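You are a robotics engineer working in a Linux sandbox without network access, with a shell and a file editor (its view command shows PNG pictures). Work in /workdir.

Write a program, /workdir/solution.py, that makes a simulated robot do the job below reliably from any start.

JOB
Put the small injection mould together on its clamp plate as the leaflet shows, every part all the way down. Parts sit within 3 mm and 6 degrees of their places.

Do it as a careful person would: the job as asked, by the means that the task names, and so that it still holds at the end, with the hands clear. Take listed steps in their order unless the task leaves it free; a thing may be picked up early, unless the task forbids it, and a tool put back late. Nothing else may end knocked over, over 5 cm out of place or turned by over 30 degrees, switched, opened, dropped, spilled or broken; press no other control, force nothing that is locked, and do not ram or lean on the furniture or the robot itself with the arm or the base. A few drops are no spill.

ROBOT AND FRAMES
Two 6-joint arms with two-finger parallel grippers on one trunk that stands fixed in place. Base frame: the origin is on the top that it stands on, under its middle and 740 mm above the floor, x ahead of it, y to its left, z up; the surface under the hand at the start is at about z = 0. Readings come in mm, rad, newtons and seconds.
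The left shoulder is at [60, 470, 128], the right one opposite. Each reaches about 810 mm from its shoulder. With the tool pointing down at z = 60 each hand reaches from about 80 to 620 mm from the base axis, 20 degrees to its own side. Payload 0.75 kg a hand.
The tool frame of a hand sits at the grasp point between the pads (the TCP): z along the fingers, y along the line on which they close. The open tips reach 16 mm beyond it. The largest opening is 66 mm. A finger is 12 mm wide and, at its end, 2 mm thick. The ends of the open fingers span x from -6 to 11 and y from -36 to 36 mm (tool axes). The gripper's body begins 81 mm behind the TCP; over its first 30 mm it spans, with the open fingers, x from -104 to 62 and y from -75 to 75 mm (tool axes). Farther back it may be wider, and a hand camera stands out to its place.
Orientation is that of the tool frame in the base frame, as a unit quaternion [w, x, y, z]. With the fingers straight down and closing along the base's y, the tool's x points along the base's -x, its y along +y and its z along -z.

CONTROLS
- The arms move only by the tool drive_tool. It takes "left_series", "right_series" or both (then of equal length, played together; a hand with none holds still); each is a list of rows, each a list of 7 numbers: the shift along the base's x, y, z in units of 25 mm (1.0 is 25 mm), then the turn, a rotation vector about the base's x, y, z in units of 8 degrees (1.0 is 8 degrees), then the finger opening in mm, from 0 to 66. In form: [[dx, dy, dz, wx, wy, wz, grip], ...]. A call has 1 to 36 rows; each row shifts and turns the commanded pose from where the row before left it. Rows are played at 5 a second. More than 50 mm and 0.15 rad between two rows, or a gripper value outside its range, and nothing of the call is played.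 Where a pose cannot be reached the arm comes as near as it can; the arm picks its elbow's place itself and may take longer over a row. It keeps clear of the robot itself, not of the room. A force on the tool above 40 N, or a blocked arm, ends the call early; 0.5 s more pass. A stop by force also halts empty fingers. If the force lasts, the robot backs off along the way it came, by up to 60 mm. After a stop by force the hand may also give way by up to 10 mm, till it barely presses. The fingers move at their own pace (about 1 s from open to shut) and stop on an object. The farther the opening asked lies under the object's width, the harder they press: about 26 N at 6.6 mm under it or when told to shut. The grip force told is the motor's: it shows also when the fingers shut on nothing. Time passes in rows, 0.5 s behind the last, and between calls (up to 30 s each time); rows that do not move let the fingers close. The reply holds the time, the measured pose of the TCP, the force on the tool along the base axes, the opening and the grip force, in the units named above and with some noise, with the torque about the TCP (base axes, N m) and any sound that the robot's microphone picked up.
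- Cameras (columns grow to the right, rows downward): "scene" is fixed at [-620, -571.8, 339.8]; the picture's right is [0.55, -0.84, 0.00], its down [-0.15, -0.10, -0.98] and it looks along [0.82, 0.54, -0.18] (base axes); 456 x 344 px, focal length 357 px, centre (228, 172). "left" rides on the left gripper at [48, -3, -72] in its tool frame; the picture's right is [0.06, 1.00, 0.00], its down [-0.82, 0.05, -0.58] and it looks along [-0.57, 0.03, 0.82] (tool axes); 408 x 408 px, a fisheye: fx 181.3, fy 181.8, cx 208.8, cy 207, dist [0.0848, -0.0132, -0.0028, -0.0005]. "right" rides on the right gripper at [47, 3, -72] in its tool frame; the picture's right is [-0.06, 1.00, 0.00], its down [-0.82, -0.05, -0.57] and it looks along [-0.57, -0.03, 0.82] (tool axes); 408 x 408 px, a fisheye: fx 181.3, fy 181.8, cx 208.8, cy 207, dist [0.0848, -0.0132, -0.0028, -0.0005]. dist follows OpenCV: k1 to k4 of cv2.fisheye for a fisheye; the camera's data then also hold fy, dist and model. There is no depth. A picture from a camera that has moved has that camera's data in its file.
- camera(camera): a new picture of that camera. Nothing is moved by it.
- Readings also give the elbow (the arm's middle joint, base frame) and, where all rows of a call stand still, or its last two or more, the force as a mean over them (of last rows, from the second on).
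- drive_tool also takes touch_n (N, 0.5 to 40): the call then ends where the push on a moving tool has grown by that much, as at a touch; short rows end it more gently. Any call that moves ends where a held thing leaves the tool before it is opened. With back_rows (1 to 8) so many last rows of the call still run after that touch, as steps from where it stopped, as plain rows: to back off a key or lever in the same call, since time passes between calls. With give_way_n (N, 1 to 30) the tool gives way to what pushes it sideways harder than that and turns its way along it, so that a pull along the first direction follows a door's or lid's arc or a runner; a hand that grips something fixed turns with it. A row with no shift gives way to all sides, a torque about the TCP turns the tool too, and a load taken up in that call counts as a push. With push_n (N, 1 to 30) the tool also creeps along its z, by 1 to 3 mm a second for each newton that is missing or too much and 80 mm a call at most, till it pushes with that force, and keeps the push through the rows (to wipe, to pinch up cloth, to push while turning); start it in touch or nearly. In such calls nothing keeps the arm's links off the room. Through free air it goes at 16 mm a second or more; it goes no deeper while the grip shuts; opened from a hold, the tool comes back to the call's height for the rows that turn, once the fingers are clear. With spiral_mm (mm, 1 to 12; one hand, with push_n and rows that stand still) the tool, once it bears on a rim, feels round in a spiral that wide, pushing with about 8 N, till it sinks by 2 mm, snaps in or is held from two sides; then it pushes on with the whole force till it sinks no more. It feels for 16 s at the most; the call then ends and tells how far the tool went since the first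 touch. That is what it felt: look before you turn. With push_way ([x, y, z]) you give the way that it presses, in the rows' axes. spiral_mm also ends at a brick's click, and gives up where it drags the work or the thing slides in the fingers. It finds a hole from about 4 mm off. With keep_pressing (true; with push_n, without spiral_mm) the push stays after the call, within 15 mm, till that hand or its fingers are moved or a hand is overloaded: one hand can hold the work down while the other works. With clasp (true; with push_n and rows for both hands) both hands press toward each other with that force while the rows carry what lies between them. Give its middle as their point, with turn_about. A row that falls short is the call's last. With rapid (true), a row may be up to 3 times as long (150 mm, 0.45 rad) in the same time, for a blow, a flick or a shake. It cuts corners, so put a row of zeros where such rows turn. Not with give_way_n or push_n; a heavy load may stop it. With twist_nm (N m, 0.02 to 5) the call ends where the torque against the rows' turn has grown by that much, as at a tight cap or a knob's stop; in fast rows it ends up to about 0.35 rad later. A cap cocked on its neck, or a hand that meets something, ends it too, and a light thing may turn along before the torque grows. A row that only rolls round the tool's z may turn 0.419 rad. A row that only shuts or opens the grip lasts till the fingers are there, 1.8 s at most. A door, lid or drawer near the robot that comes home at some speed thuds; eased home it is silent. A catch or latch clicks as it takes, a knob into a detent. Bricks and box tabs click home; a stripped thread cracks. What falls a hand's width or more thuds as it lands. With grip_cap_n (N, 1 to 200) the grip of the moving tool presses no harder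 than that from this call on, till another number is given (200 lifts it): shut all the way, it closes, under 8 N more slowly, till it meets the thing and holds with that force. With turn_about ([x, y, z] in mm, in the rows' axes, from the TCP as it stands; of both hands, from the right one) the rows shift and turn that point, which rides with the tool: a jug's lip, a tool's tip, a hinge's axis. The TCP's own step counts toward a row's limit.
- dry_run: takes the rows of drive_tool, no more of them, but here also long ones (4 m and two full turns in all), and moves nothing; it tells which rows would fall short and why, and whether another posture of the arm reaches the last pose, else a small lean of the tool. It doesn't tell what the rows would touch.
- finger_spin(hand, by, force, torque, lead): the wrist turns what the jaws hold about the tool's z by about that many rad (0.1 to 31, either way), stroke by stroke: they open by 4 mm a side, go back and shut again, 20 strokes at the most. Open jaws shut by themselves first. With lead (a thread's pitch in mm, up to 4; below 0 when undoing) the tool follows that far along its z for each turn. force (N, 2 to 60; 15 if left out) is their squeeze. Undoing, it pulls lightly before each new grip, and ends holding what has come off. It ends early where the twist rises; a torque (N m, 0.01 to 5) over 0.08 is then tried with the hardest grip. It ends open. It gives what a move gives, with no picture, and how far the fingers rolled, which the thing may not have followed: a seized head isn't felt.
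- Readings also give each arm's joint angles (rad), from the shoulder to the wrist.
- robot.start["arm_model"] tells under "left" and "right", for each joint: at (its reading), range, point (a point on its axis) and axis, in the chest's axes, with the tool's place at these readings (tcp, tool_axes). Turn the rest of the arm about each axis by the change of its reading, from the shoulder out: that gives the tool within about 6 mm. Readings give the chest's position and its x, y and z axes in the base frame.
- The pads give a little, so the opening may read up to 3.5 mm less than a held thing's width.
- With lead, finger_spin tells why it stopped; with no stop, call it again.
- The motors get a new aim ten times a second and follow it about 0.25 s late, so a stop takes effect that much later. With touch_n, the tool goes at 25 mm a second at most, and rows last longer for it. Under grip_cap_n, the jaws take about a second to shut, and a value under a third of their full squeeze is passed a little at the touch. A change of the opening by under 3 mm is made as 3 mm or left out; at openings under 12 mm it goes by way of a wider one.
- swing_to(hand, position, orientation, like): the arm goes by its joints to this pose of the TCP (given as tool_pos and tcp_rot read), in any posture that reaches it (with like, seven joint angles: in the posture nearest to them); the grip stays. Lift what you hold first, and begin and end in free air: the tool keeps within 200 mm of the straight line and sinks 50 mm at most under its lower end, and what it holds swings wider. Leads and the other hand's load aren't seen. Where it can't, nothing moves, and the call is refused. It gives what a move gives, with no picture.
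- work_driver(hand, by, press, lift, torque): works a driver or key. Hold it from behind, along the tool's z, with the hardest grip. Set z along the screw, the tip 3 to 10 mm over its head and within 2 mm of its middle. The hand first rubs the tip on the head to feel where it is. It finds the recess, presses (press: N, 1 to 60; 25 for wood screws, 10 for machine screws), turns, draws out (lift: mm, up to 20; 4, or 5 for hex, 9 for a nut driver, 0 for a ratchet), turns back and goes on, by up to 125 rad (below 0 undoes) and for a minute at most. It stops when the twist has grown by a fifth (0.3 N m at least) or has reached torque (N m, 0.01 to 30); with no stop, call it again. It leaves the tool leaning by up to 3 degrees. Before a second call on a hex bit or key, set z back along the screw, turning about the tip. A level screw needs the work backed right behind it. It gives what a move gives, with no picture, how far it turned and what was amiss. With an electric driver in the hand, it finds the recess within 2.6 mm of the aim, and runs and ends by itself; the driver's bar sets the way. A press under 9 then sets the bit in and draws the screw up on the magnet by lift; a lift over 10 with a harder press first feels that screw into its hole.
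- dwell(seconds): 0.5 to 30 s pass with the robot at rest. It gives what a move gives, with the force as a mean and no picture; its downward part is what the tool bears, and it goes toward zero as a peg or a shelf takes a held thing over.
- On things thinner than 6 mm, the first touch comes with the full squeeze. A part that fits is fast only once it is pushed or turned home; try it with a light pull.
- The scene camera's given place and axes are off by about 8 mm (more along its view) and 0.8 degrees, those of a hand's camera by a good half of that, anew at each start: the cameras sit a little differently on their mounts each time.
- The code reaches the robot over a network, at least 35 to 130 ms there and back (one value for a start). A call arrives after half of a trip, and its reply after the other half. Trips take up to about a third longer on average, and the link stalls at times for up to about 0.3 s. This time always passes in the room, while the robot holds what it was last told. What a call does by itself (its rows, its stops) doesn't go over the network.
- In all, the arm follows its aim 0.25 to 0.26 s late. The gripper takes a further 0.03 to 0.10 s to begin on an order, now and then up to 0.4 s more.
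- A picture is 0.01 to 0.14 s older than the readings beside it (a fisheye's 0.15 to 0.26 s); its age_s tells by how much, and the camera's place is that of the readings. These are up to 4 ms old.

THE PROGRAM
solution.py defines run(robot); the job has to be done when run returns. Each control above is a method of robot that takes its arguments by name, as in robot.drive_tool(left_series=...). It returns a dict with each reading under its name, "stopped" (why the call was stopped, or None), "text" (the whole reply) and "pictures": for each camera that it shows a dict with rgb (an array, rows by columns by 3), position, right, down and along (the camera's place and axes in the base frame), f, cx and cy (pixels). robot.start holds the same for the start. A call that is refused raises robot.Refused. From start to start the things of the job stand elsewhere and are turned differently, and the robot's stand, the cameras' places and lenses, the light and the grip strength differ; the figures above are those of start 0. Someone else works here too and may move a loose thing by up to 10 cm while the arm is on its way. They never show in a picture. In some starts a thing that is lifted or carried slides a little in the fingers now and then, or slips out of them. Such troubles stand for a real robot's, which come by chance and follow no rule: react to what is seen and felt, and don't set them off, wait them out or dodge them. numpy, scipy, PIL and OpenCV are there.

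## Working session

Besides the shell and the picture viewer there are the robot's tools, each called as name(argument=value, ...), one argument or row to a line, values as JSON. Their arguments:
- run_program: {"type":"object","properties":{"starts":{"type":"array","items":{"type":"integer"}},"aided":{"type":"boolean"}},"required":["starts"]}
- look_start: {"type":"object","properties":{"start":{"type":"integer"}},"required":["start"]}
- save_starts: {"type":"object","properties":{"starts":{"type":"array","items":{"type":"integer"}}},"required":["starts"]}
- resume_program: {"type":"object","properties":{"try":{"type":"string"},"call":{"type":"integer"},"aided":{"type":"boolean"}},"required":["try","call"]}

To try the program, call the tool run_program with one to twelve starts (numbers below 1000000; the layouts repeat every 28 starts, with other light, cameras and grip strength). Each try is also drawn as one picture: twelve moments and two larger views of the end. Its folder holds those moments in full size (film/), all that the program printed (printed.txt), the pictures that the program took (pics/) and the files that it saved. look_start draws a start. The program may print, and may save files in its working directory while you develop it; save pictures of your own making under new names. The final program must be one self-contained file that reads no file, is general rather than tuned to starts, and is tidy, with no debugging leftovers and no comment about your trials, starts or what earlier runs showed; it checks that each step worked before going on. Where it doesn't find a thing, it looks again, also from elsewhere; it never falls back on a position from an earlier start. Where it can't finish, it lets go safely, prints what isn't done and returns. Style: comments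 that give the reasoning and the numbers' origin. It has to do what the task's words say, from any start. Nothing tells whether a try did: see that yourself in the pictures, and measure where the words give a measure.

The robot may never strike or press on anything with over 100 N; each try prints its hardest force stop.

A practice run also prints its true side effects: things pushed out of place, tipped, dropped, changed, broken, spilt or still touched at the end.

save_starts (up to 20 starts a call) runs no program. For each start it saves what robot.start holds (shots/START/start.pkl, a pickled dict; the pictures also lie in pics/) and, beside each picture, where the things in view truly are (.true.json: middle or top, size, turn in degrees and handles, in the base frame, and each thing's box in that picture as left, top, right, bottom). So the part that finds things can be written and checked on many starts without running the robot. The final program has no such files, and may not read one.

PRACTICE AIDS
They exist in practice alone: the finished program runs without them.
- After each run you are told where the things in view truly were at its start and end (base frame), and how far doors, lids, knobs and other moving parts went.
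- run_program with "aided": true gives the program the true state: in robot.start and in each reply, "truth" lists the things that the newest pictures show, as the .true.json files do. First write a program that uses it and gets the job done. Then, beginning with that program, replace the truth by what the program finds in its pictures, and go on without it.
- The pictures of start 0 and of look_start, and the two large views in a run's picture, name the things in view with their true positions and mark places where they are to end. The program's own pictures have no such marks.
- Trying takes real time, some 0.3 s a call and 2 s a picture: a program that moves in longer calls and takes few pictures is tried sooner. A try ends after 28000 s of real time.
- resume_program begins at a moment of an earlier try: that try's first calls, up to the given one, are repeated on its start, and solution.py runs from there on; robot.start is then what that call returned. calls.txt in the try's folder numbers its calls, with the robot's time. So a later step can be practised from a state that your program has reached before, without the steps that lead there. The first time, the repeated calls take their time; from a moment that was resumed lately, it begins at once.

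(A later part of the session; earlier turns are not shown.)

```bash
cd /workdir && cat src/p3_vision.py
```

```text
# ---------------------------------------------------------------------------------------------
# Pictures
# ---------------------------------------------------------------------------------------------

STEEP = 0.72  # things are measured only within 44 degrees of straight down (its cosine)


def ramp(value, zero, one):
    return np.clip((value - zero) / (one - zero), 0, 1)


def camera_pose(data):
    u, _, v = np.linalg.svd(np.array([data["right"], data["down"], data["along"]]).T)
    return pose(u @ v, data["position"])


class Picture:
    """One picture of a hand's fisheye camera."""
    LENS = 208  # px from the centre to the rim of the lens's circle, less its blurred edge

    def __init__(self, data):
        self.rgb = data["rgb"].astype(np.float32)
        self.focal = np.array([data["f"], data["fy"]])
        self.centre = np.array([data["cx"], data["cy"]])
        self.distortion = np.r_[np.array(data["dist"])[::-1], 1]
        rows, columns = np.indices(self.rgb.shape[:2])
        self.lens = np.hypot(columns - self.centre[0], rows - self.centre[1]) < self.LENS
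        self.lens[:3] = self.lens[-3:] = self.lens[:, :3] = self.lens[:, -3:] = False
        self.free = self.lens
        self.colours = None

    def project(self, points):
        off_axis = np.hypot(points[..., 0], points[..., 1]) + 1e-9
        angle = np.arctan2(off_axis, points[..., 2])
        bent = angle * np.polyval(self.distortion, np.minimum(angle ** 2, 2.5))
        return points[..., :2] * (bent / off_axis)[..., None] * self.focal + self.centre

    def rays(self, pixels):
        m = (pixels - self.centre) / self.focal
        angle = bent = norm(m, axis=1) + 1e-9
        for _ in range(6):
            angle = bent / np.polyval(self.distortion, angle ** 2)
        return np.c_[m * (np.sin(angle) / bent)[:, None], np.cos(angle)]

    @staticmethod
    def at(image, pixels):
        """The image's values at these pixels; its border stands for all that lies outside."""
        k = np.clip(np.rint(pixels).astype(int), 0, np.array(image.shape[1::-1]) - 1)
        return image[k[..., 1], k[..., 0]]

    def mask_fingers(self, mount, gap):
        """Leave out what the fingers cover: all between their edges and the picture's rim."""
        cover = np.zeros(self.lens.shape, np.uint8)
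        corners = [(-30, 7, -70), *FINGER_INNER[::-1], *FINGER_OUTER, (24, 22, -40), (24, 70, -40),
                   (40, 70, -80), (20, 15, -90)]
        chain = np.vstack([np.linspace(a, b, 8) for a, b in zip(corners, corners[1:])])
        for side in -1, 1:
            pixels = self.project(apply(inverse(mount), on_finger(chain, gap, side)))
            cv2.fillPoly(cover, [np.rint(pixels).astype(np.int32)], 1)
        self.free = self.lens & (cv2.dilate(cover, np.ones((7, 7), np.uint8)) == 0)

    def classify(self, table):
        """How much each pixel looks like each colour, from 0 to 1. Colours are taken as log
        ratios to the table's, which cancels the camera's gain and cast."""
        r, g, b = np.moveaxis(np.log(cv2.GaussianBlur(self.rgb, (0, 0), 0.8) + 8) - table, 2, 0)
        warm, green = r - b, g - (r + b) / 2
        neutral = ramp(warm, 0.15, 0.28) * ramp(warm, 0.85, 0.65)
        self.colours = {
            "table": ramp(np.abs(warm), 0.26, 0.14) * ramp(g, -0.95, -0.7),
            "grey": neutral * ramp(g, -1.35, -1.1),
            "white": neutral * ramp(g, -0.25, 0.0),
            "black": ramp(g, -0.65, -0.95) * ramp(np.abs(warm - 0.25), 0.5, 0.3),
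            "blue": ramp(warm, -0.2, -0.4),
            "red": ramp(warm, 0.7, 1.0) * ramp(green, -0.25, -0.4),
            "yellow": ramp(warm, 0.8, 1.1) * ramp(green, 0.05, 0.2),
            "copper": ramp(warm, 0.5, 0.75) * ramp(np.abs(green + 0.08), 0.3, 0.18)}

    def table_colour(self, camera):
        """The log colour of the table, which fills most of the ground between the arms."""
        ground = np.array(list(itertools.product(range(40, 240, 5), range(-380, 380, 5), [0])))
        pixels = self.project(apply(inverse(camera), ground))
        logs = np.log(self.at(self.rgb, pixels)[self.at(self.free, pixels)] + 8)
        bluish = logs[:, 2] - logs[:, 0]
        return np.median(logs[np.abs(bluish - np.percentile(bluish, 70)) < 0.06], axis=0)

    def find_edges(self, pixels, normals, reach):
        """The strongest edge within reach of each pixel, nearer ones preferred: how far along
        the normal it lies, its strength, and whether the picture gets lighter across it."""
        steps = np.arange(-reach - 1, reach + 1.25, 0.5)
        profile = 0
        for aside in -1, 0, 1:
            middle = pixels + aside * normals[:, ::-1] * (-1, 1)
            m = (middle[:, None] + steps[:, None] * normals[:, None]).astype(np.float32)
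            profile = profile + cv2.remap(self.rgb, m[..., 0], m[..., 1], cv2.INTER_CUBIC) / 3
        change, steps = profile[:, 2:] - profile[:, :-2], steps[1:-1]
        slope = norm(change, axis=2)
        peak = (slope[:, 1:-1] >= slope[:, 2:]) & (slope[:, 1:-1] > slope[:, :-2])
        score = (slope * np.exp(-0.85 * (steps / reach) ** 2))[:, 1:-1] * peak
        i, k = np.arange(len(pixels)), score.argmax(1) + 1
        before, top, after = slope[i, k - 1], slope[i, k], slope[i, k + 1]
        vertex = 0.25 * (before - after) / np.minimum(before - 2 * top + after, -1e-6)
        found = peak[i, k - 1]
        return (steps[k] + vertex) * found, top * found, np.sign(change[i, k].sum(1))


def search(picture, camera, shape, floor=0.0):
    """Where the shape may stand upright at that height: (score, pose), the best first.
    A place scores by the shape's colour inside its silhouette and the table's around it."""
    length, width, height = shape.outline
    colour, eye = picture.colours[shape.colour], camera[:3, 3]
    if shape.round:
        a = np.arange(16) * np.pi / 8
        normals = np.c_[np.cos(a), np.sin(a)]
        border = normals * length / 2
        inner = np.vstack([border * k for k in ((0.65, 0.85) if shape is RING else (0.4, 0.75))])
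    else:
        u, v = np.linspace(-0.42, 0.42, 7) * length, np.linspace(-0.38, 0.38, 5) * width
        border = np.array([(x, s * width / 2) for s in (-1, 1) for x in u]
                          + [(s * length / 2, y) for s in (-1, 1) for y in v])
        normals = np.repeat([(0, -1), (0, 1), (-1, 0), (1, 0)], (7, 7, 5, 5), axis=0)
        inner = np.array(list(itertools.product(u, v)))

    def score(places, margin):
        c, s = np.cos(places[:, 2:]), np.sin(places[:, 2:])

        def turned(p):
            return np.stack([c * p[:, 0] - s * p[:, 1], s * p[:, 0] + c * p[:, 1]], -1)

        def mean(image, xy, z):
            points = np.dstack([xy, floor + z + 0 * xy[..., 0]])
            pixels = picture.project(apply(inverse(camera), points))
            seen = picture.at(picture.free, pixels)
            # What can't be seen counts a little against a place.
            return (picture.at(image, pixels) * seen).sum(1) / (seen.sum(1) + 0.3 * (~seen).sum(1))

        middle, out = places[:, None, :2], turned(normals)
        edge = middle + turned(border)
        # The silhouette runs along the foot of the sides that face the camera, else along the top.
        level = np.where(((eye[:2] - edge) * out).sum(2) > 0, 0, height)
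        inside = (mean(colour, middle + turned(inner), height)
                  + mean(colour, edge - margin * out, level)) / 2
        around = mean((picture.colours["table"] + 1 - colour) / 2, edge + (margin + 1) * out, level)
        return inside * around ** 2

    rays = picture.rays(np.argwhere((colour > 0.5) & picture.free)[:, ::-1]) @ camera[:3, :3].T
    rays = rays[rays[:, 2] < -STEEP]
    seeds = eye[:2] + rays[:, :2] * (floor + height - eye[2]) / rays[:, 2:]
    if shape is RING:
        seeds = np.vstack([seeds + (20, 0), seeds - (0, 20)])
    grid = min(12, width / 4, length / 4)
    seeds = np.unique(np.rint(seeds / grid), axis=0) * grid
    seeds = seeds[on_table(seeds)]
    yaws = [0.0] if shape.round else np.arange(18) * 10 * DEG
    places = np.array([(x, y, yaw) for x, y in seeds for yaw in yaws]).reshape(-1, 3)
    if not len(places):
        return []
    scores = np.concatenate([score(p, 0.7 * grid)
                             for p in np.array_split(places, len(places) // 2000 + 1)])
    moves = np.array(list(itertools.product((0, -1, 1), (0, -1, 1), (0, -1, 1)[:len(yaws)])))
    found = []
    while len(found) < 4 and scores.max() > 0.1:
        best = places[scores.argmax()]
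        scores[norm(places[:, :2] - best[:2], axis=1) < 0.75 * min(length, width)] = 0
        for size in 0.7, 0.5, 0.35, 0.25, 0.15, 0.1:
            near = best + moves * size * (grid, grid, 10 * DEG)
            weights = np.exp(40 * score(near, max(2, size * grid)))
            best = weights @ near / weights.sum()
        found.append((score(best[None], 3)[0], flat(*best, floor)))
    return sorted(found, key=lambda f: -f[0])


def on_table(xy):
    """Within an arm's reach of the middle, and off the post and the arms' feet."""
    feet = norm(np.c_[xy[:, 0] - 60, np.abs(xy[:, 1]) - 470], axis=1)
    return ((xy[:, 0] > -220) & (xy[:, 0] < 480) & (np.abs(xy[:, 1]) < 560)
            & (norm(xy, axis=1) > 50) & (feet > 85))


class Fit:
    """A shape's pose in the camera's frame, drawn onto the picture's edges from a first guess.

    info, pull: the Gauss-Newton terms of the edges alone, for a twist of the fitted pose.
    seen: how many edge points lie in view, share: which part of the outline that is.
    support: the part of them that has an edge, in the direction of motion where that is least.
    """

    def __init__(self, picture, shape, guess, expected, covariance, others, reaches):
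        self.pose, self.support, self.seen, self.share = guess, 0.0, 0, 0.0
        # Blur makes dark areas a fraction of a pixel smaller; that is the seventh unknown.
        prior = np.zeros((7, 7))
        prior[:6, :6], prior[6, 6] = np.linalg.inv(covariance), 1 / 0.25 ** 2
        for reach in reaches:
            points, pixels, normals, main = self.in_view(picture, shape, others)
            if self.seen < 12:
                return
            offset, strength, lighter = picture.find_edges(pixels, normals, reach)
            ahead = apply(self.pose, points)
            moved = [picture.project(ahead + 0.01 * axis) for axis in self.pose[:3, :3].T]
            slide = np.stack([((m - pixels) * normals).sum(1) / 0.01 for m in moved], axis=1)
            rows = np.c_[slide, np.cross(points, slide), lighter]
            # Edges scatter by 0.3 px, and neighbours err alike: one in eight is independent.
            clear = ramp(strength, 4, 14) * np.where(main, 1, 0.5) / 8 / 0.3 ** 2
            astray, step = np.r_[to_twist(inverse(expected) @ self.pose), 0], np.zeros(7)
            for scale in reach / np.array([2, 3, 4, 4]):
                weight = clear / (1 + ((offset - rows @ step) / scale) ** 2) ** 2
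                info, pull = rows.T @ (rows * weight[:, None]), rows.T @ (weight * offset)
                step = np.linalg.solve(info + prior, pull - prior @ astray)
            self.pose = self.pose @ from_twist(step[:6])
        blur = info[:6, 6] / (info[6, 6] + prior[6, 6])
        self.info = info[:6, :6] - np.outer(blur, info[6, :6])
        self.pull = pull[:6] - blur * pull[6] - self.info @ step[:6]
        hit = (np.abs(offset - rows @ step) < 0.9) & (strength > 6)
        planar = rows[:, [0, 1] if shape.round else [0, 1, 5]] * np.where(main, 1, 0.4)[:, None]
        whole = planar.T @ planar
        whole += 0.01 * np.diag(np.diag(whole) + 1e-6)
        self.support = np.linalg.eigvals(
            np.linalg.solve(whole, planar[hit].T @ planar[hit])).real.min()

    def in_view(self, picture, shape, others):
        """The edge points that nothing hides, with their pixels and normals in the picture."""
        eye = inverse(self.pose)[:3, 3]
        step = min(max(1.0, norm(eye) / 70), shape.radius / 4)
        points, directions, main = shape.edges(eye, step)
        ahead = apply(self.pose, points)
        pixels = picture.project(ahead)
        along = picture.project(ahead + 0.1 * directions @ self.pose[:3, :3].T) - pixels
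        length = norm(along, axis=1)
        # An edge that points at the camera has no usable direction.
        front = length > 0.025 * picture.focal[0] / norm(ahead, axis=1)
        if isinstance(shape, Fingers):
            keep = front & picture.at(picture.lens, pixels)
        else:
            front &= ~shape.hides(eye, points, -0.15)
            keep = front & picture.at(picture.free, pixels)
        for other, camera, grown in others:
            keep &= ~other.hides(camera[:3, 3], apply(camera, ahead), grown)
        self.seen, self.share = keep.sum(), (keep & main).sum() / max(1, (front & main).sum())
        normals = along[keep, ::-1] * (-1, 1) / length[keep, None]
        points, pixels, main = points[keep], pixels[keep], main[keep]
        if self.seen and not isinstance(shape, Fingers):
            # Blur merges edges that run within 3.5 px of each other: only a silhouette counts there.
            apart = pixels[None] - pixels[:, None]
            across = np.abs((apart * normals[:, None]).sum(2))
            crowded = ((across > 0.2) & (across < 3.5) & (np.abs(normals @ normals.T) > 0.9)
                       & ((apart ** 2).sum(2) - across ** 2 < 2.0) & (main[None] >= main[:, None]))
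            beside = [shape.hides(eye, eye + 999 * picture.rays(pixels + s * normals) @ self.pose[:3, :3], 0)
                      for s in (-0.5, 0.5)]
            keep = ~crowded.any(1) | (beside[0] != beside[1])
            points, pixels, normals, main = points[keep], pixels[keep], normals[keep], main[keep]
            self.seen = keep.sum()
        return points, pixels, normals, main
```

```bash
cd /workdir && cat src/p4_world.py dv.py t1.py t2.py t4.py
```

```text
# ---------------------------------------------------------------------------------------------
# What is known: one Kalman filter over the poses of all things and the errors of both arms
# ---------------------------------------------------------------------------------------------

ON_TABLE = spread(0.0, 0.15, 0.001, 0.0)  # how exactly a thing lies flat on what bears it
ANYWHERE = spread(40.0, 0.0, 0.0, 0.5)


class Body:
    """A pose in the frame of a parent: a body, a hand, or the table if there is none."""

    def __init__(self, world, shape, local=None, parent=None, covariance=np.zeros((6, 6))):
        self.world, self.shape, self.slot = world, shape, world.enrol(self, 6)
        self.put(local, parent, covariance)
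        self.lost = local is None

    def put(self, local, parent, covariance):
        self.local, self.parent, self.lost = local, parent, False
        self.world.covariance[self.slot] = self.world.covariance[:, self.slot] = 0
        self.loosen(covariance)

    def loosen(self, covariance):
        self.world.covariance[self.slot, self.slot] += covariance

    def known(self):
        return self.local is not None and (not isinstance(self.parent, Body) or self.parent.known())

    def pose(self):
        return self.parent.pose() @ self.local if self.parent else self.local

    def motion(self):
        """How the body moves, as a twist in the base frame, with each of the filter's states."""
        m = self.parent.motion() if self.parent else np.zeros((6, len(self.world.covariance)))
        m[:, self.slot] = adjoint(self.pose())
        return m

    def correct(self, change):
        if self.local is not None:
            self.local = self.local @ from_twist(change)


class Hand:
    """Where a hand truly is. Each joint is off its reading by a fixed angle and by a small
    one that changes with posture and load; the camera sits a little off its nominal mount."""
    FIXED, VARYING = np.array([0.5, 0.7, 0.8, 2.5, 2.5, 2.5]) * DEG, 0.004

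    def __init__(self, world, name, q, camera):
        self.world, self.name, self.q = world, name, q
        self.slot, self.errors, self.q_seen = world.enrol(self, 12), np.zeros(12), q
        world.covariance[self.slot, self.slot] = np.diag(np.r_[self.FIXED, [self.VARYING] * 6] ** 2)
        self.nominal_mount = inverse(forward(name, q)[0]) @ camera
        self.camera = Body(world, None, self.nominal_mount, self, spread(3, 5.5, 0.008, 0.008))
        self.fingers = Body(world, None, np.eye(4), self)
        self.table = None

    def offset(self):
        return self.errors[:6] + self.errors[6:]

    def pose(self, q=None):
        return forward(self.name, (self.q if q is None else q) + self.offset())[0]

    def joints_for(self, tool):
        """The readings at which the tool truly has this pose; None beyond reach."""
        q = backward(self.name, tool)
        return None if q is None else q - self.offset()

    def motion(self):
        m = np.zeros((6, len(self.world.covariance)))
        m[:, self.slot] = np.tile(forward(self.name, self.q + self.offset())[1], 2)
        return m

    def correct(self, change):
        self.errors += change

    def forget(self, kept):
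        """Let the varying errors fade: kept is their correlation with what they were."""
        slot = slice(self.slot.start + 6, self.slot.stop)
        self.errors[6:] *= kept
        self.world.covariance[slot] *= kept
        self.world.covariance[:, slot] *= kept
        self.world.covariance[slot, slot] += np.eye(6) * self.VARYING ** 2 * (1 - kept ** 2)


class World:
    def __init__(self):
        self.covariance, self.members = np.zeros((0, 0)), []
        self.clamp, self.block = Body(self, CLAMP), Body(self, BLOCK)
        loose = [Body(self, s) for s in (CORE, CAVITY, EJECTOR, RING, SPACER, SPACER, INSERT, INSERT)]
        pocketed = [Body(self, shape, place, self.block, spread(0.6, 0.2, 0.02, 0.01))
                    for shape, places in POCKETS.items() for place in places]
        self.bodies = [self.clamp, self.block] + loose + pocketed

    def enrol(self, member, size):
        start = len(self.covariance)
        self.covariance = np.pad(self.covariance, (0, size))
        self.members.append(member)
        return slice(start, start + size)

    def relative(self, hand, body):
        """The body's pose in the camera's frame, and how its twist follows the states."""
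        t = body.pose()
        return (inverse(hand.camera.pose()) @ t,
                adjoint(inverse(t)) @ (body.motion() - hand.camera.motion()))

    def update(self, hand, body, fit):
        """An iterated Kalman update with a fitted pose, which is trusted to 0.1 mm at best."""
        soften = np.linalg.inv(np.eye(6) + fit.info @ spread(0.1, 0.15, 0.0012, 0.001))
        info, pull, total = soften @ fit.info, soften @ fit.pull, np.zeros(len(self.covariance))
        for _ in range(3):
            expected, rows = self.relative(hand, body)
            cross = self.covariance @ rows.T
            gain = cross @ np.linalg.inv(np.eye(6) + info @ rows @ cross)
            change = gain @ (info @ (to_twist(inverse(expected) @ fit.pose) + rows @ total) + pull) - total
            for member in self.members:
                member.correct(change[member.slot])
            total += change
        self.covariance -= gain @ info @ cross.T
        self.covariance = (self.covariance + self.covariance.T) / 2

    def fit(self, hand, picture, body, slack=0.0, guess=None, reach=None):
        """Fit a body's edges, from its expected pose or a guess; slack widens the prior.
        The fit's surprise is its distance from the expected pose in standard deviations."""
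        expected, rows = self.relative(hand, body)
        covariance = rows @ self.covariance @ rows.T + spread(0.3, 0.3, 0.004, 0.004)
        if reach is None:
            doubt = np.sqrt(np.trace(covariance[:3, :3])) * picture.focal[0] / norm(expected[:3, 3])
            reach = min(14, 2.5 + 1.5 * doubt)
        reaches = [r for r in (14, 10, 7, 5, 3.5) if r < reach] + [2.5, 2.0]
        camera = hand.camera.pose()
        others = [(b.shape, inverse(b.pose()) @ camera, 0.4 if b.parent else 1.0)
                  for b in self.bodies if b is not body and b.known() and not b.lost
                  and self.may_hide(b, body, camera[:3, 3])]
        fit = Fit(picture, body.shape, expected if guess is None else guess, expected,
                  4 * covariance + slack, others, [reach] + reaches)
        astray = to_twist(inverse(expected) @ fit.pose)
        if body.shape.round:
            astray[5] = 0
        fit.surprise = np.sqrt(astray @ np.linalg.solve(covariance, astray))
        return fit

    def fit_widely(self, hand, picture, body, slack, tries):
        """The best supported of many fits that begin at poses drawn from what is to be expected."""
        expected, rows = self.relative(hand, body)
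        doubt = rows @ self.covariance @ rows.T + slack
        draws = np.random.default_rng(0).multivariate_normal(np.zeros(6), doubt, tries)
        fits = [self.fit(hand, picture, body, slack, expected @ from_twist(1.3 * x), 5) for x in draws]
        return max(fits, key=lambda fit: fit.support * fit.seen ** 0.25)

    @staticmethod
    def may_hide(front, back, eye):
        if isinstance(back.shape, Fingers):
            return False
        rays, cones = [], 0
        for b in front, back:
            ray = apply(b.pose(), Z * b.shape.height / 2) - eye
            cones += np.arcsin(min(1, np.hypot(b.shape.radius, b.shape.height / 2) / norm(ray)))
            rays.append(ray / norm(ray))
        return rays[0] @ rays[1] > np.cos(min(np.pi, cones))

    def see(self, hand, data, gap):
        """Take in a picture. Returns the bodies that it confirms."""
        picture = Picture(data)
        q = backward(hand.name, camera_pose(data) @ inverse(hand.nominal_mount))
        hand.q = q + np.rint((hand.q - q) / (2 * np.pi)) * 2 * np.pi
        # Gravity does the same to the arm at any angle of the waist, and nearly so of the last joint.
        hand.forget(np.exp(-norm((hand.q - hand.q_seen) * (0.5, 1.5, 1.5, 1, 1, 0.3)) ** 2 - 0.005))
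        hand.q_seen = hand.q
        held = [b for b in self.bodies if b.parent is hand]
        if not held:
            hand.fingers.shape = Fingers(gap)
            fit = self.fit(hand, picture, hand.fingers)
            if hand.table is None or fit.support < 0.3:
                fit = self.fit_widely(hand, picture, hand.fingers, 0.0, 30)
            if fit.support > 0.3 and fit.surprise < 5:
                fit.info, fit.pull = fit.info / 2, fit.pull / 2  # the same edges, picture by picture
                self.update(hand, hand.fingers, fit)
        picture.mask_fingers(hand.camera.local, gap)
        if hand.table is None:
            hand.table = picture.table_colour(hand.camera.pose())
        picture.classify(hand.table)
        seen = []
        for body in held + [b for b in self.bodies if b not in held]:
            if body.known() and self.follow(hand, picture, body):
                seen.append(body)
        for body in self.bodies:
            if body.lost and body.parent is None and self.discover(hand, picture, body, seen):
                seen.append(body)
        self.picture = picture
        return seen

    def follow(self, hand, picture, body):
        """Confirm a body where it is expected; if it should show well but doesn't, it is lost."""
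        if isinstance(body.parent, Hand) and body.parent is not hand:
            return False
        ray = body.pose()[:3, 3] - hand.camera.pose()[:3, 3]
        if body.parent is not hand and -ray[2] < STEEP * norm(ray):
            return False
        fit = self.fit(hand, picture, body)
        if fit.seen < 16 or fit.share < 0.25:
            return False
        if fit.support > 0.35 and fit.surprise < 5:
            self.update(hand, body, fit)
            body.lost = False
            return True
        if fit.share > 0.6 and body.parent is None:
            body.lost = True
        return False

    def discover(self, hand, picture, body, seen):
        """Search the picture for a thing that stands on the table, not yet seen or moved."""
        camera = hand.camera.pose()
        taken = [b for b in self.bodies if b.known() and b is not body
                 and (b in seen or b.shape is body.shape and not b.lost)]
        for score, place in search(picture, camera, body.shape):
            if score < 0.5 or any(norm(place[:2, 3] - b.pose()[:2, 3]) < (20 if b in seen else 35)
                                  for b in taken):
                continue
            before = body.local
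            if body is self.block:
                place = max((place, place @ flat(0, 0, np.pi)),
                            key=lambda t: self.fullness(picture, inverse(camera) @ t))
            elif before is not None and abs(wrap(yaw_of(place) - yaw_of(before))) > np.pi / 2:
                place = place @ flat(0, 0, np.pi)
            if before is not None and norm(place[:2, 3] - before[:2, 3]) < 40:
                fit = self.fit(hand, picture, body, guess=inverse(camera) @ place, reach=4)
                if fit.support > 0.45 and fit.surprise < 4:
                    self.update(hand, body, fit)
                    body.lost = False
                    return True
            body.put(place, None, ON_TABLE + ANYWHERE)
            fit = self.fit(hand, picture, body, reach=4)
            if fit.support > 0.45 and fit.share > 0.6 and fit.surprise < 5:
                self.update(hand, body, fit)
                return True
            body.put(before, None, ON_TABLE + spread(2, 0, 0, 0.03))
            body.lost = True
        return False

    def fullness(self, picture, block):
        """How well the parts block's contents show with the block turned this way."""
        total = 0
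        for body in self.bodies:
            if body.parent is self.block:
                a = np.arange(12) * np.pi / 6
                top = np.c_[6.5 * np.cos(a), 6.5 * np.sin(a), 0 * a + body.shape.height - 2]
                pixels = picture.project(apply(block @ body.local, top))
                look = picture.colours["blue"] if body.shape is SPRING else 0.5 - picture.colours["white"] / 2
                total += picture.at(look, pixels).mean()
        return total

import pickle,sys,time,glob,numpy as np,cv2
src=''.join(open(f).read() for f in sorted(glob.glob('/workdir/src/p[0-9]*.py')))
exec(compile(src,'sol','exec'),globals())
np.set_printoptions(precision=2,suppress=True,linewidth=170)
def unsign(h,q):
    q=np.array(q,float)[[0,1,3,4,5,6]]
    return q*([-1,1,1,-1,1,-1] if h=='left' else 1)
def overlay(w,hand,pic,sc=2,box=None,bodies=None,mask=True):
    im=pic.rgb[:,:,::-1].copy()
    if mask: im[~pic.free]=im[~pic.free]*.8+(0,0,30)
    im=cv2.resize(im.astype(np.uint8),None,fx=sc,fy=sc,interpolation=cv2.INTER_CUBIC)
    cam=hand.camera.pose()
    for b in bodies or w.bodies:
        if not b.known(): continue
        f=Fit.__new__(Fit);f.pose=inverse(cam)@b.pose()
        oth=[(o.shape,inverse(o.pose())@cam,.4) for o in w.bodies if o is not b and o.known() and not o.lost]
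        for u in f.in_view(pic,b.shape,oth)[1]: cv2.circle(im,tuple(((u+.5)*sc*16-8).round().astype(int)),11,(0,0,255) if b.lost else (0,255,0),-1,cv2.LINE_AA,4)
    if box: im=im[int(box[1]*sc):int(box[3]*sc),int(box[0]*sc):int(box[2]*sc)]
    return im
def mont(ims,nc,out='/workdir/v/a.png'):
    ims=list(ims)
    while len(ims)%nc: ims.append(ims[0]*0)
    cv2.imwrite(out,np.vstack([np.hstack(ims[i:i+nc]) for i in range(0,len(ims),nc)]))
def errs(w,truth):
    out=[]
    for b in w.bodies:
        if not b.known(): out.append(b.shape.name[:6]+' ??');continue
        T=b.pose();c=[t for t in truth if t['name'].endswith(b.shape.name)]
        if not c: continue
        t=min(c,key=lambda t:norm(np.array(t['centre'][:2])-T[:2,3]));d=T[:2,3]-t['centre'][:2]
        out.append(f"{b.shape.name[:6]}{'!' if b.lost else ''} {d[0]:.0f},{d[1]:.0f}"+('' if b.shape.round else f",{wrap(yaw_of(T)/DEG-t['yaw'],180 if b.shape is not BLOCK else 360):.0f}"))
    return '; '.join(out)
from dv import *
ims=[]
V='-v' in sys.argv
of=World.fit
def fit(self,hand,pic,body,*a,**k):
    f=of(self,hand,pic,body,*a,**k)
    if V and f.seen>=12: print(f'     {body.shape.name:18s} seen {f.seen:3d} share {f.share:.2f} sup {f.support:.2f} sur {f.surprise:.1f}',k.get('reach',''))
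    return f
World.fit=fit
os_=search
import dv
def search2(p,c,s,*a):
    r=os_(p,c,s,*a)
    if V: print('   search',s.name,[(round(x,2),t[:2,3].round().tolist()) for x,t in r if x>.25])
    return r
dv.search=search2
for run in [a for a in sys.argv[1:] if a[0]!='-']:
    LG=pickle.load(open(f'runs/{run}/log.pkl','rb'));w=World();H={};truth={}
    for e in LG:
        if e['kind']!='pic': continue
        h=e['h'];d=e['r']['pictures'][h];q=unsign(h,e['m'][h+'_joint angles'])
        if h not in H: H[h]=Hand(w,h,q,camera_pose(d))
        H[h].q=q;t0=time.time()
        seen=w.see(H[h],d,e['m'][h+'_finger_gap'])
        for t in e['r']['truth']: truth[t['name'],tuple(t['centre'])]=t
        if V: print(e['name'],f'{time.time()-t0:.1f}s',[b.shape.name[:6] for b in seen],H[h].errors/DEG,to_twist(inverse(H[h].nominal_mount)@H[h].camera.local)*[1,1,1,57,57,57])
        ims.append(overlay(w,H[h],w.picture,1.2,(0,0,408,330)))
    print(run,errs(w,truth.values()))
mont(ims[:16],4)
from dv import *
import collections
S=collections.defaultdict(list)
for run in sys.argv[1:]:
    LG=pickle.load(open(f'runs/{run}/log.pkl','rb'));w=World();H={};truth={}
    for e in LG:
        if e['kind']=='move': last=e['r']
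        if e['kind']!='pic': continue
        e.setdefault('m',last)
        h=e['h'];d=e['r']['pictures'][h];q=unsign(h,e['m'][h+'_joint angles'])
        if h not in H: H[h]=Hand(w,h,q,camera_pose(d))
        H[h].q=q
        seen=w.see(H[h],d,e['m'][h+'_finger_gap']);pic=w.picture
        for t in e['r']['truth']: truth[t['name'],tuple(t['centre'])]=t
        L=np.log(cv2.GaussianBlur(pic.rgb,(0,0),.8)+8)-H[h].table
        F=np.dstack([L[...,0]-L[...,2],L[...,1]-(L[...,0]+L[...,2])/2,L[...,1]])
        for b in seen:
            l,wd,z=b.shape.outline
            if b.shape.round:
                a=np.arange(16)*np.pi/8;r=.75*l/2;P=np.c_[r*np.cos(a),r*np.sin(a),0*a+z];O=np.c_[(l/2+5)*np.cos(a),(l/2+5)*np.sin(a),0*a]
            else:
                P=np.array([(x*l,y*wd,z) for x in np.linspace(-.4,.4,7) for y in (-.3,.3)]);O=np.array([(x*l,y*(wd/2+6),0) for x in np.linspace(-.4,.4,7) for y in (-1,1)])
            T=inverse(H[h].camera.pose())@b.pose()
            u=pic.project(apply(T,P));k=pic.at(pic.free,u)
            if k.sum()>4: S[b.shape.name].append(np.median(pic.at(F,u)[k],0))
            u=pic.project(apply(T,O));k=pic.at(pic.free,u)&~b.shape.hides(inverse(T)[:3,3],O,2)
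            if k.sum()>4 and b.parent is None: S['table'].append(np.median(pic.at(F,u)[k],0))
    print(run,errs(w,truth.values()),*[h.errors[:6]/DEG for h in H.values()])
for n,v in S.items(): print(f'{n:18s}',len(v),*np.percentile(v,[0,5,50,95,100],axis=0).T)
from dv import *
import dv
from scipy.optimize import least_squares
def truthworld(LG):
    w=World();tr={}
    for e in LG:
        if e['kind']=='pic':
            for t in e['r']['truth']: tr[t['name'],tuple(t['centre'])]=t
    for b in w.bodies:
        if b.parent is None:
            c=[k for k in tr if k[0].endswith(b.shape.name)]
            if c:
                t=tr.pop(c[0]);b.put(flat(*t['centre'][:2],t['yaw']*DEG),None,ON_TABLE+spread(.35,0,0,.006))
    return w
OUT=[]
for run in sys.argv[1:]:
    LG=pickle.load(open(f'runs/{run}/log.pkl','rb'));w=truthworld(LG);H={}
    for e in LG:
        if e['kind']=='move': last=e['r']
        if e['kind']!='pic' or e['name'][0]=='g': continue
        e.setdefault('m',last)
        h=e['h'];d=e['r']['pictures'][h];q=unsign(h,e['m'][h+'_joint angles']);gap=e['m'][h+'_finger_gap']
        pic=Picture(d)
        new=h not in H
        if new: H[h]=Hand(w,h,q,camera_pose(d))
        hd=H[h];hd.q=backward(h,camera_pose(d)@inverse(hd.nominal_mount))
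        if abs(hd.q-q).max()>.1: continue
        hd.fingers.shape=Fingers(gap)
        f=w.fit_widely(hd,pic,hd.fingers,0.,30 if new else 2);w.update(hd,hd.fingers,f)
        pic.mask_fingers(hd.camera.local,gap)
        if new: hd.table=pic.table_colour(hd.camera.pose())
        pic.classify(hd.table)
        w.covariance[hd.slot]=0;w.covariance[:,hd.slot]=0;w.covariance[hd.slot,hd.slot]=np.diag([.04]*6+[0]*6)**2
        cam=hd.camera.pose();fits=[]
        for b in w.bodies:
            if b.parent is None and b.known() and not(run.endswith('29') and b is w.clamp):
                for sc,pl in search(pic,cam,b.shape):
                    if sc>.5 and norm(pl[:2,3]-b.local[:2,3])<45 and not any(o is not b and o.shape is b.shape and o.known() and norm(o.local[:2,3]-pl[:2,3])<norm(pl[:2,3]-b.local[:2,3]) for o in w.bodies):
                        if abs(wrap(yaw_of(pl)-yaw_of(b.local)))>1.57 and not b.shape.round: pl=pl@flat(0,0,np.pi)
                        if b.shape.round: pl[:3,:3]=b.local[:3,:3]
                        f=w.fit(hd,pic,b,guess=inverse(cam)@pl,reach=4)
                        if f.support>.5: fits.append((b,f))
                        break
        sur=[]
        for b,f in sorted(fits,key=lambda x:-x[1].seen):
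            f=w.fit(hd,pic,b,guess=f.pose,reach=3);sur.append(f'{b.shape.name[:6]}:{f.surprise:.1f}');w.update(hd,b,f)
        if len(fits)>=2 or fits and fits[0][0] is w.clamp:
            C=w.covariance[hd.slot,hd.slot][:6,:6].copy()
            OUT.append((run,h,hd.q.copy(),hd.errors[:6].copy(),C))
            if run[:3]=='009':print(run[-2:],e['name'],hd.errors[:6]/DEG,np.sqrt(np.diag(C))/DEG,hd.q,*sur)
pickle.dump(OUT,open('cal.pkl','wb'))
```

```bash
cd /workdir && sed -i 's/np.array(\[0.5, 0.7, 0.8, 2.5, 2.5, 2.5\]) \* DEG, 0.004/np.array([1.3, 1.2, 1.2, 2.5, 2.5, 2.5]) * DEG, 0.005/' src/p4_world.py && time python3 t2.py 009_start{28,29,30,31,33,36,37,39} | head -8; cat e6.py explib.py
```

```text
009_start28 clamp  -4,1,0; parts  -4,-1,1; core p -6,2,0; cavity -3,1,0; ejecto -6,1,1; locati -3,-0; spacer -6,1,0; spacer -5,1,0; core i -4,1; core i -3,1; return -4,-1; return -3,-0; sprue  -4,-0 [ 0.53  0.17  1.1   1.92 -0.58 -1.  ] [ 0.32 -0.32 -0.68  0.14  0.72 -0.97]
009_start29 clamp  10,-8,0; parts  13,10,0; core p 10,-1,1; cavity 13,8,0; ejecto 11,-1,-0; locati 13,9; spacer 12,-1,-1; spacer 10,-0,1; core i 13,8; core i 14,15; return 14,10; return 13,10; sprue  14,10 [ 1.84 -0.32 -0.03  0.75 -0.44  0.83] [-1.47 -0.23 -0.01  2.15 -1.    0.33]
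009_start30 clamp  1,-2,-1; parts  4,-3,-0; core p -1,-1,-1; cavity 4,-0,-1; ejecto -3,-3,-1; locati 5,-1; spacer -0,-3,-0; spacer -1,-4,-0; core i 2,-1; core i 4,-1; return 3,-2; return 3,-3; sprue  5,-2 [-0.45  0.1  -0.8  -0.44 -1.14 -0.95] [-1.42 -0.33 -0.12  1.7   2.84 -1.54]
009_start31 clamp  1,-4,1; parts  5,1,1; core p -2,0,1; cavity 7,5,1; ejecto -3,-3,1; locati 7,3; spacer -4,-4,1; spacer -2,-6,2; core i 4,4; core i 4,2; return 5,1; return 6,1; sprue  5,0 [ 1.28 -0.12 -1.27 -2.1   2.05 -2.03] [-1.26  0.46 -1.13  4.48 -0.14 -1.37]
009_start33 clamp  18,-15,-0; parts  16,-15,-0; core p -3,31,0; cavity 18,-16,0; ejecto -4,29,1; locati 15,-15; spacer -4,36,2; spacer -3,24,2; core i 17,-15; core i 17,-16; return 16,-14; return 15,-13; sprue  16,-15 [ 2.36 -3.44  2.9  -2.84  2.5   3.21] [-1.59 -1.74  1.41 -0.72 -2.04 -1.49]
009_start36 clamp  9,-7,-0; parts  6,-4,179; core p 11,4,-0; cavity 7,-7,-1; ejecto 4,8,1; locati 6,-6; spacer! 4,-2,-0; spacer 2,-3,-0; core i 8,-5; core i 6,-5; return 15,-50; return 8,-12; sprue  -7,70 [ 0.06  0.4  -2.8  -1.36  0.75  2.58] [-1.43 -0.5   0.34  0.57  0.63  0.37]
009_start37 clamp  7,-6,-1; parts  4,-5,-1; core p 11,-6,-1; cavity 5,-7,-1; ejecto 10,-4,-1; locati 3,-7; spacer 11,-3,-0; spacer 9,-3,-1; core i 5,-6; core i 4,-7; return 5,-5; return 4,-5; sprue  3,-5 [ 0.56 -0.46 -0.02 -4.76 -4.49 -3.13] [-0.22  0.08 -0.31 -2.15  0.58  3.04]
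009_start39 clamp  9,-11,1; parts  5,6,1; core p 10,-9,1; cavity 2,2,1; ejecto 10,-7,0; locati 1,6; spacer 11,-7,1; spacer 11,-4,1; core i 3,6; core i 4,2; return 6,6; return 5,6; sprue  4,6 [ 2.   -0.45 -0.15 -0.27  2.08  0.07] [-1.49 -1.86 -0.89  1.71  0.88 -3.01]
def run(robot):
    try: main(robot)
    finally: dump()
def main(robot):
    L=A(robot,'left');Rr=A(robot,'right')
    for a,s in ((Rr,-1),(L,1)):
        a.go(a.p+[0,0,max(0,300-a.p[2])],still=0)
        a.go([260,s*440,300],ori(-s*10),still=0)
    for a,s in ((L,1),(Rr,-1)):
        for i,(c,y,p) in enumerate([([130,290,340],90,0),([170,110,340],90,0),([260,90,240],50,10),([130,230,215],90,0)]):
            a.cam([c[0],s*c[1],c[2]],ori(-s*y,p));a.pic(a.h[0]+str(i))
        a.go([260,s*440,300],ori(-s*10),still=0)
import pickle
LOG=[]
def ori(yaw,pitch=0,roll=0): return rz(np.radians(yaw))@ry(-np.radians(pitch))@rx(np.radians(roll))@D
class A:
    def __init__(s,robot,h):
        s.r=robot;s.h=h;s.last=robot.start
        s.p=np.array(robot.start[h+'_tool_pos'],float);s.R=q2R(robot.start[h+'_tcp_rot']);s.g=66
    def go(s,p,R=None,step=30,still=2,**kw):
        R=s.R if R is None else R
        p=np.array(p,float)
        assert ik(s.h,p,R) is not None,p
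        d=p-s.p; w=rv(R@s.R.T)
        n=int(max(1,np.ceil(np.linalg.norm(d)/step),np.ceil(np.linalg.norm(w)/0.12)))
        rows=[list(d/n/25)+list(np.degrees(w)/n/8)+[s.g]]*n+[[0]*6+[s.g]]*still
        s.last=s.r.drive_tool(**{s.h+'_series':rows},**kw)
        s.p=p;s.R=R
        s.note()
    def note(s):
        h=s.h;l=s.last
        LOG.append(dict(kind='move',h=h,p=s.p.copy(),R=s.R.copy(),r=dict(l)))
        t=l['text'].split('\n')
        odd=[x for x in t if not x.startswith(('time_s','left_','right_','chest','left joints allow','right joints allow'))]
        odd=[x for x in odd if not x.startswith('stops so far')]
        if odd or l['stopped']:
            print(s.h,np.round(s.p),l[h+'_tool_pos'],l['stopped'],odd)
            s.p=np.array(l[h+'_tool_pos'],float);s.R=q2R(l[h+'_tcp_rot'])
    def swing(s,p,R):
        q=Rot.from_matrix(R).as_quat()
        s.last=s.r.swing_to(hand=s.h,position=[float(x) for x in p],orientation=[float(q[3]),*map(float,q[:3])])
        s.p=np.array(p,float);s.R=R;s.note()
    def qgo(s,q,**kw): s.go(*fk(s.h,q),**kw)
    def cam(s,c,R,**kw):
        s.go(np.array(c)-R@[48,0,-72],R,**kw)
    def pic(s,name):
        r=s.r.camera(camera=s.h)
        r=dict(r)
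        LOG.append(dict(kind='pic',name=name,m=s.last,h=s.h,p=s.p.copy(),R=s.R.copy(),r=r))
        return r
def dump(): pickle.dump(LOG,open('log.pkl','wb'))
real	0m24.704s
user	0m23.935s
sys	0m0.626s
```

```bash
cd /workdir && rm -f v/a.png; python3 t1.py 009_start33 -v | grep -v fingers | cut -c1-170
```

```text
   search clamp plate [(np.float64(0.86), [186.0, 70.0]), (np.float64(0.47), [245.0, 299.0]), (np.float64(0.41), [181.0, 122.0]), (np.float64(0.33), [192.0, -7.0])]
     clamp plate        seen 156 share 1.00 sup 0.80 sur 1.6 4
   search parts block [(np.float64(0.28), [409.0, 245.0]), (np.float64(0.28), [383.0, 225.0])]
   search core plate [(np.float64(0.98), [217.0, 286.0]), (np.float64(0.42), [229.0, 252.0]), (np.float64(0.42), [202.0, 331.0]), (np.float64(0.34), [192.0, 149.0])]
     core plate         seen 145 share 1.00 sup 0.53 sur 1.1 4
   search cavity plate []
   search ejector pin plate [(np.float64(0.93), [118.0, 302.0]), (np.float64(0.34), [121.0, 264.0]), (np.float64(0.28), [117.0, 334.0])]
     ejector pin plate  seen  74 share 1.00 sup 0.99 sur 0.3 4
   search locating ring [(np.float64(0.5), [27.0, 132.0]), (np.float64(0.47), [0.0, 223.0]), (np.float64(0.33), [24.0, 218.0])]
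   search spacer block [(np.float64(0.82), [15.0, 227.0]), (np.float64(0.72), [31.0, 137.0]), (np.float64(0.48), [12.0, 247.0]), (np.float64(0.46), [34.0, 233.0])]
     spacer block       seen  87 share 1.00 sup 0.79 sur 1.4 4
   search spacer block [(np.float64(0.83), [15.0, 226.0]), (np.float64(0.72), [31.0, 136.0]), (np.float64(0.49), [12.0, 246.0]), (np.float64(0.42), [35.0, 227.0])]
     spacer block       seen  67 share 0.97 sup 0.70 sur 0.9 4
   search core insert []
   search core insert []
l0 1.0s ['clamp ', 'core p', 'ejecto', 'spacer', 'spacer'] [ 0.16 -0.16 -0.51 -2.22  2.62 -0.22  0.01 -0.01 -0.03 -0.03  0.03 -0.  ] [ 5.69 -2.01 -3.28 -0.12  0.09  0.08]
     clamp plate        seen 158 share 1.00 sup 0.91 sur 3.9 
     core plate         seen  80 share 0.60 sup 0.23 sur 4.4 
     ejector pin plate  seen  48 share 0.56 sup 0.42 sur 2.4 
     spacer block       seen  72 share 1.00 sup 0.42 sur 6.5 
     spacer block       seen  83 share 1.00 sup 0.25 sur 2.3 
   search parts block [(np.float64(0.6), [41.0, -103.0]), (np.float64(0.44), [45.0, -86.0]), (np.float64(0.39), [32.0, -137.0])]
     parts block        seen  62 share 0.95 sup 0.56 sur 0.7 4
   search cavity plate [(np.float64(0.29), [265.0, -134.0]), (np.float64(0.27), [255.0, -174.0])]
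   search locating ring [(np.float64(0.34), [-3.0, 148.0]), (np.float64(0.3), [10.0, 239.0])]
   search spacer block [(np.float64(0.91), [20.0, 141.0]), (np.float64(0.87), [9.0, 239.0]), (np.float64(0.46), [32.0, 143.0]), (np.float64(0.41), [22.0, 229.0])]
     spacer block       seen  84 share 1.00 sup 0.99 sur 2.1 4
   search spacer block [(np.float64(0.91), [20.0, 140.0]), (np.float64(0.88), [9.0, 237.0]), (np.float64(0.44), [21.0, 229.0]), (np.float64(0.39), [32.0, 141.0])]
     spacer block       seen  83 share 0.95 sup 0.88 sur 0.9 4
   search core insert [(np.float64(0.73), [100.0, -117.0]), (np.float64(0.59), [153.0, -137.0]), (np.float64(0.41), [103.0, -108.0])]
     core insert        seen  43 share 1.00 sup 0.70 sur 0.4 4
   search core insert [(np.float64(0.76), [100.0, -117.0]), (np.float64(0.57), [155.0, -137.0]), (np.float64(0.39), [103.0, -108.0])]
     core insert        seen  45 share 1.00 sup 0.95 sur 0.5 4
l1 0.5s ['clamp ', 'ejecto', 'parts ', 'spacer', 'spacer', 'core i', 'core i'] [ 0.66 -0.59 -0.34 -2.26  2.61  2.69  0.01 -0.22  0.22  0.06  0.39  0.08] [ 5.7  -2.06 -3.2
     clamp plate        seen 154 share 0.73 sup 0.85 sur 8.3 
   search clamp plate [(np.float64(0.51), [152.0, 68.0]), (np.float64(0.34), [161.0, 6.0])]
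     clamp plate        seen 150 share 0.71 sup 0.67 sur 6.9 4
     clamp plate        seen 162 share 0.70 sup 0.54 sur 4.0 4
   search cavity plate []
   search locating ring []
l2 0.3s ['clamp '] [ 0.84 -1.16 -0.11 -2.82  3.04  2.36  0.05 -0.28  0.09 -0.09  0.36  0.06] [ 5.59 -1.98 -3.24 -0.08  0.16  0.09]
     clamp plate        seen 247 share 0.88 sup 0.91 sur 5.9 
     core plate         seen 209 share 0.80 sup 0.95 sur 3.6 
     ejector pin plate  seen 151 share 0.84 sup 0.87 sur 2.4 
     spacer block       seen  47 share 0.51 sup 0.19 sur 2.8 
     spacer block       seen 129 share 1.00 sup 0.17 sur 1.1 
   search clamp plate [(np.float64(0.74), [156.0, 79.0]), (np.float64(0.35), [228.0, 308.0]), (np.float64(0.25), [242.0, 245.0])]
     clamp plate        seen 258 share 0.88 sup 0.64 sur 6.4 4
     clamp plate        seen 259 share 0.89 sup 0.65 sur 1.9 4
   search cavity plate []
   search locating ring [(np.float64(0.47), [6.0, 220.0]), (np.float64(0.31), [22.0, 128.0])]
   search spacer block [(np.float64(0.95), [8.0, 227.0]), (np.float64(0.55), [17.0, 227.0]), (np.float64(0.44), [7.0, 247.0]), (np.float64(0.33), [18.0, 211.0])]
     spacer block       seen 129 share 1.00 sup 0.82 sur 12.4 4
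     spacer block       seen 129 share 1.00 sup 0.85 sur 2.4 4
l3 0.4s ['core p', 'ejecto', 'clamp ', 'spacer'] [ 0.93 -1.36  0.62 -3.09  2.33  2.51  0.06  0.19  0.23 -0.17 -0.26  0.01] [ 5.59 -2.05 -3.35 -0.17  0.15  0.08]
     parts block        seen  64 share 0.90 sup 0.23 sur 4.0 
     core insert        seen  37 share 1.00 sup 0.27 sur 1.4 
     core insert        seen  37 share 1.00 sup 0.10 sur 1.1 
     return spring      seen  60 share 1.00 sup 0.31 sur 0.6 
     return spring      seen  61 share 1.00 sup 0.36 sur 0.7 
     sprue bush         seen  21 share 0.49 sup 0.55 sur 3.6 
   search parts block [(np.float64(0.62), [60.0, -161.0]), (np.float64(0.28), [402.0, -228.0]), (np.float64(0.26), [72.0, -129.0])]
     parts block        seen  71 share 0.93 sup 0.37 sur 2.1 4
   search cavity plate [(np.float64(0.4), [268.0, -255.0]), (np.float64(0.4), [280.0, -207.0])]
   search locating ring [(np.float64(1.0), [81.0, -333.0])]
     locating ring      seen  57 share 1.00 sup 0.92 sur 1.0 4
   search core insert [(np.float64(0.62), [122.0, -180.0]), (np.float64(0.59), [172.0, -203.0])]
     core insert        seen  39 share 1.00 sup 0.99 sur 0.5 4
   search core insert [(np.float64(0.64), [169.0, -202.0]), (np.float64(0.57), [120.0, -180.0])]
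     core insert        seen  38 share 1.00 sup 0.99 sur 0.5 4
r0 0.5s ['return', 'sprue ', 'locati', 'core i', 'core i'] [-0.35 -0.13  0.06 -1.74  1.44  2.25 -0.02 -0.01  0.   -0.02  0.02  0.03] [-1.27  3.78  0.13  0.81 -0.24  0.26]
     clamp plate        seen 189 share 1.00 sup 0.19 sur 5.4 
     parts block        seen  83 share 0.91 sup 0.28 sur 4.2 
     core insert        seen  39 share 1.00 sup 0.99 sur 1.6 
     core insert        seen  38 share 1.00 sup 0.99 sur 2.9 
     return spring      seen  59 share 1.00 sup 0.29 sur 1.4 
     return spring      seen  61 share 1.00 sup 0.26 sur 0.4 
     sprue bush         seen  38 share 1.00 sup 0.16 sur 0.6 
   search clamp plate [(np.float64(0.63), [189.0, 14.0]), (np.float64(0.35), [269.0, 188.0]), (np.float64(0.29), [191.0, -58.0])]
     clamp plate        seen 170 share 1.00 sup 0.85 sur 3.9 4
   search parts block [(np.float64(0.68), [56.0, -157.0]), (np.float64(0.41), [63.0, -130.0]), (np.float64(0.29), [57.0, -183.0]), (np.float64(0.26), [41.0, -216.0])]
     parts block        seen 107 share 0.99 sup 0.92 sur 3.4 4
   search cavity plate [(np.float64(0.67), [294.0, -190.0]), (np.float64(0.34), [302.0, -149.0]), (np.float64(0.25), [287.0, -238.0])]
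     cavity plate       seen 142 share 0.99 sup 0.98 sur 4.4 4
r1 0.5s ['core i', 'core i', 'clamp ', 'parts ', 'cavity'] [-1.25 -1.3   1.21 -1.03 -1.31 -1.73  0.02  0.01  0.2   0.27 -0.11 -0.03] [-1.35  3.64  0.41  0.83 -0.2   0.26]
     clamp plate        seen 231 share 0.89 sup 0.84 sur 3.4 
     cavity plate       seen 108 share 0.53 sup 0.90 sur 2.9 
r2 0.1s ['clamp ', 'cavity'] [-1.48 -1.51  1.36 -0.84 -2.07 -1.93 -0.07  0.    0.06  0.25 -0.31 -0.05] [-1.56  3.68  0.51  0.89 -0.07  0.29]
     parts block        seen 121 share 0.82 sup 0.98 sur 1.8 
     cavity plate       seen 140 share 0.73 sup 0.95 sur 1.8 
     locating ring      seen  58 share 0.72 sup 0.96 sur 1.1 
     core insert        seen  36 share 1.00 sup 0.99 sur 2.0 
     core insert        seen  37 share 1.00 sup 0.99 sur 1.8 
     return spring      seen  19 share 0.42 sup 0.97 sur 0.4 
     sprue bush         seen  42 share 1.00 sup 0.65 sur 1.4 
r3 0.1s ['parts ', 'cavity', 'locati', 'core i', 'core i', 'return', 'sprue '] [-1.59 -1.74  1.41 -0.72 -2.04 -1.49 -0.22 -0.15  0.15  0.01  0.1  -0.  ] [-1.49  3.62  0.6
009_start33 clamp  18,-15,-0; parts  16,-15,-0; core p -3,31,0; cavity 18,-16,0; ejecto -4,29,1; locati 15,-15; spacer -4,36,2; spacer -3,24,2; core i 17,-15; core i 17,-
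```

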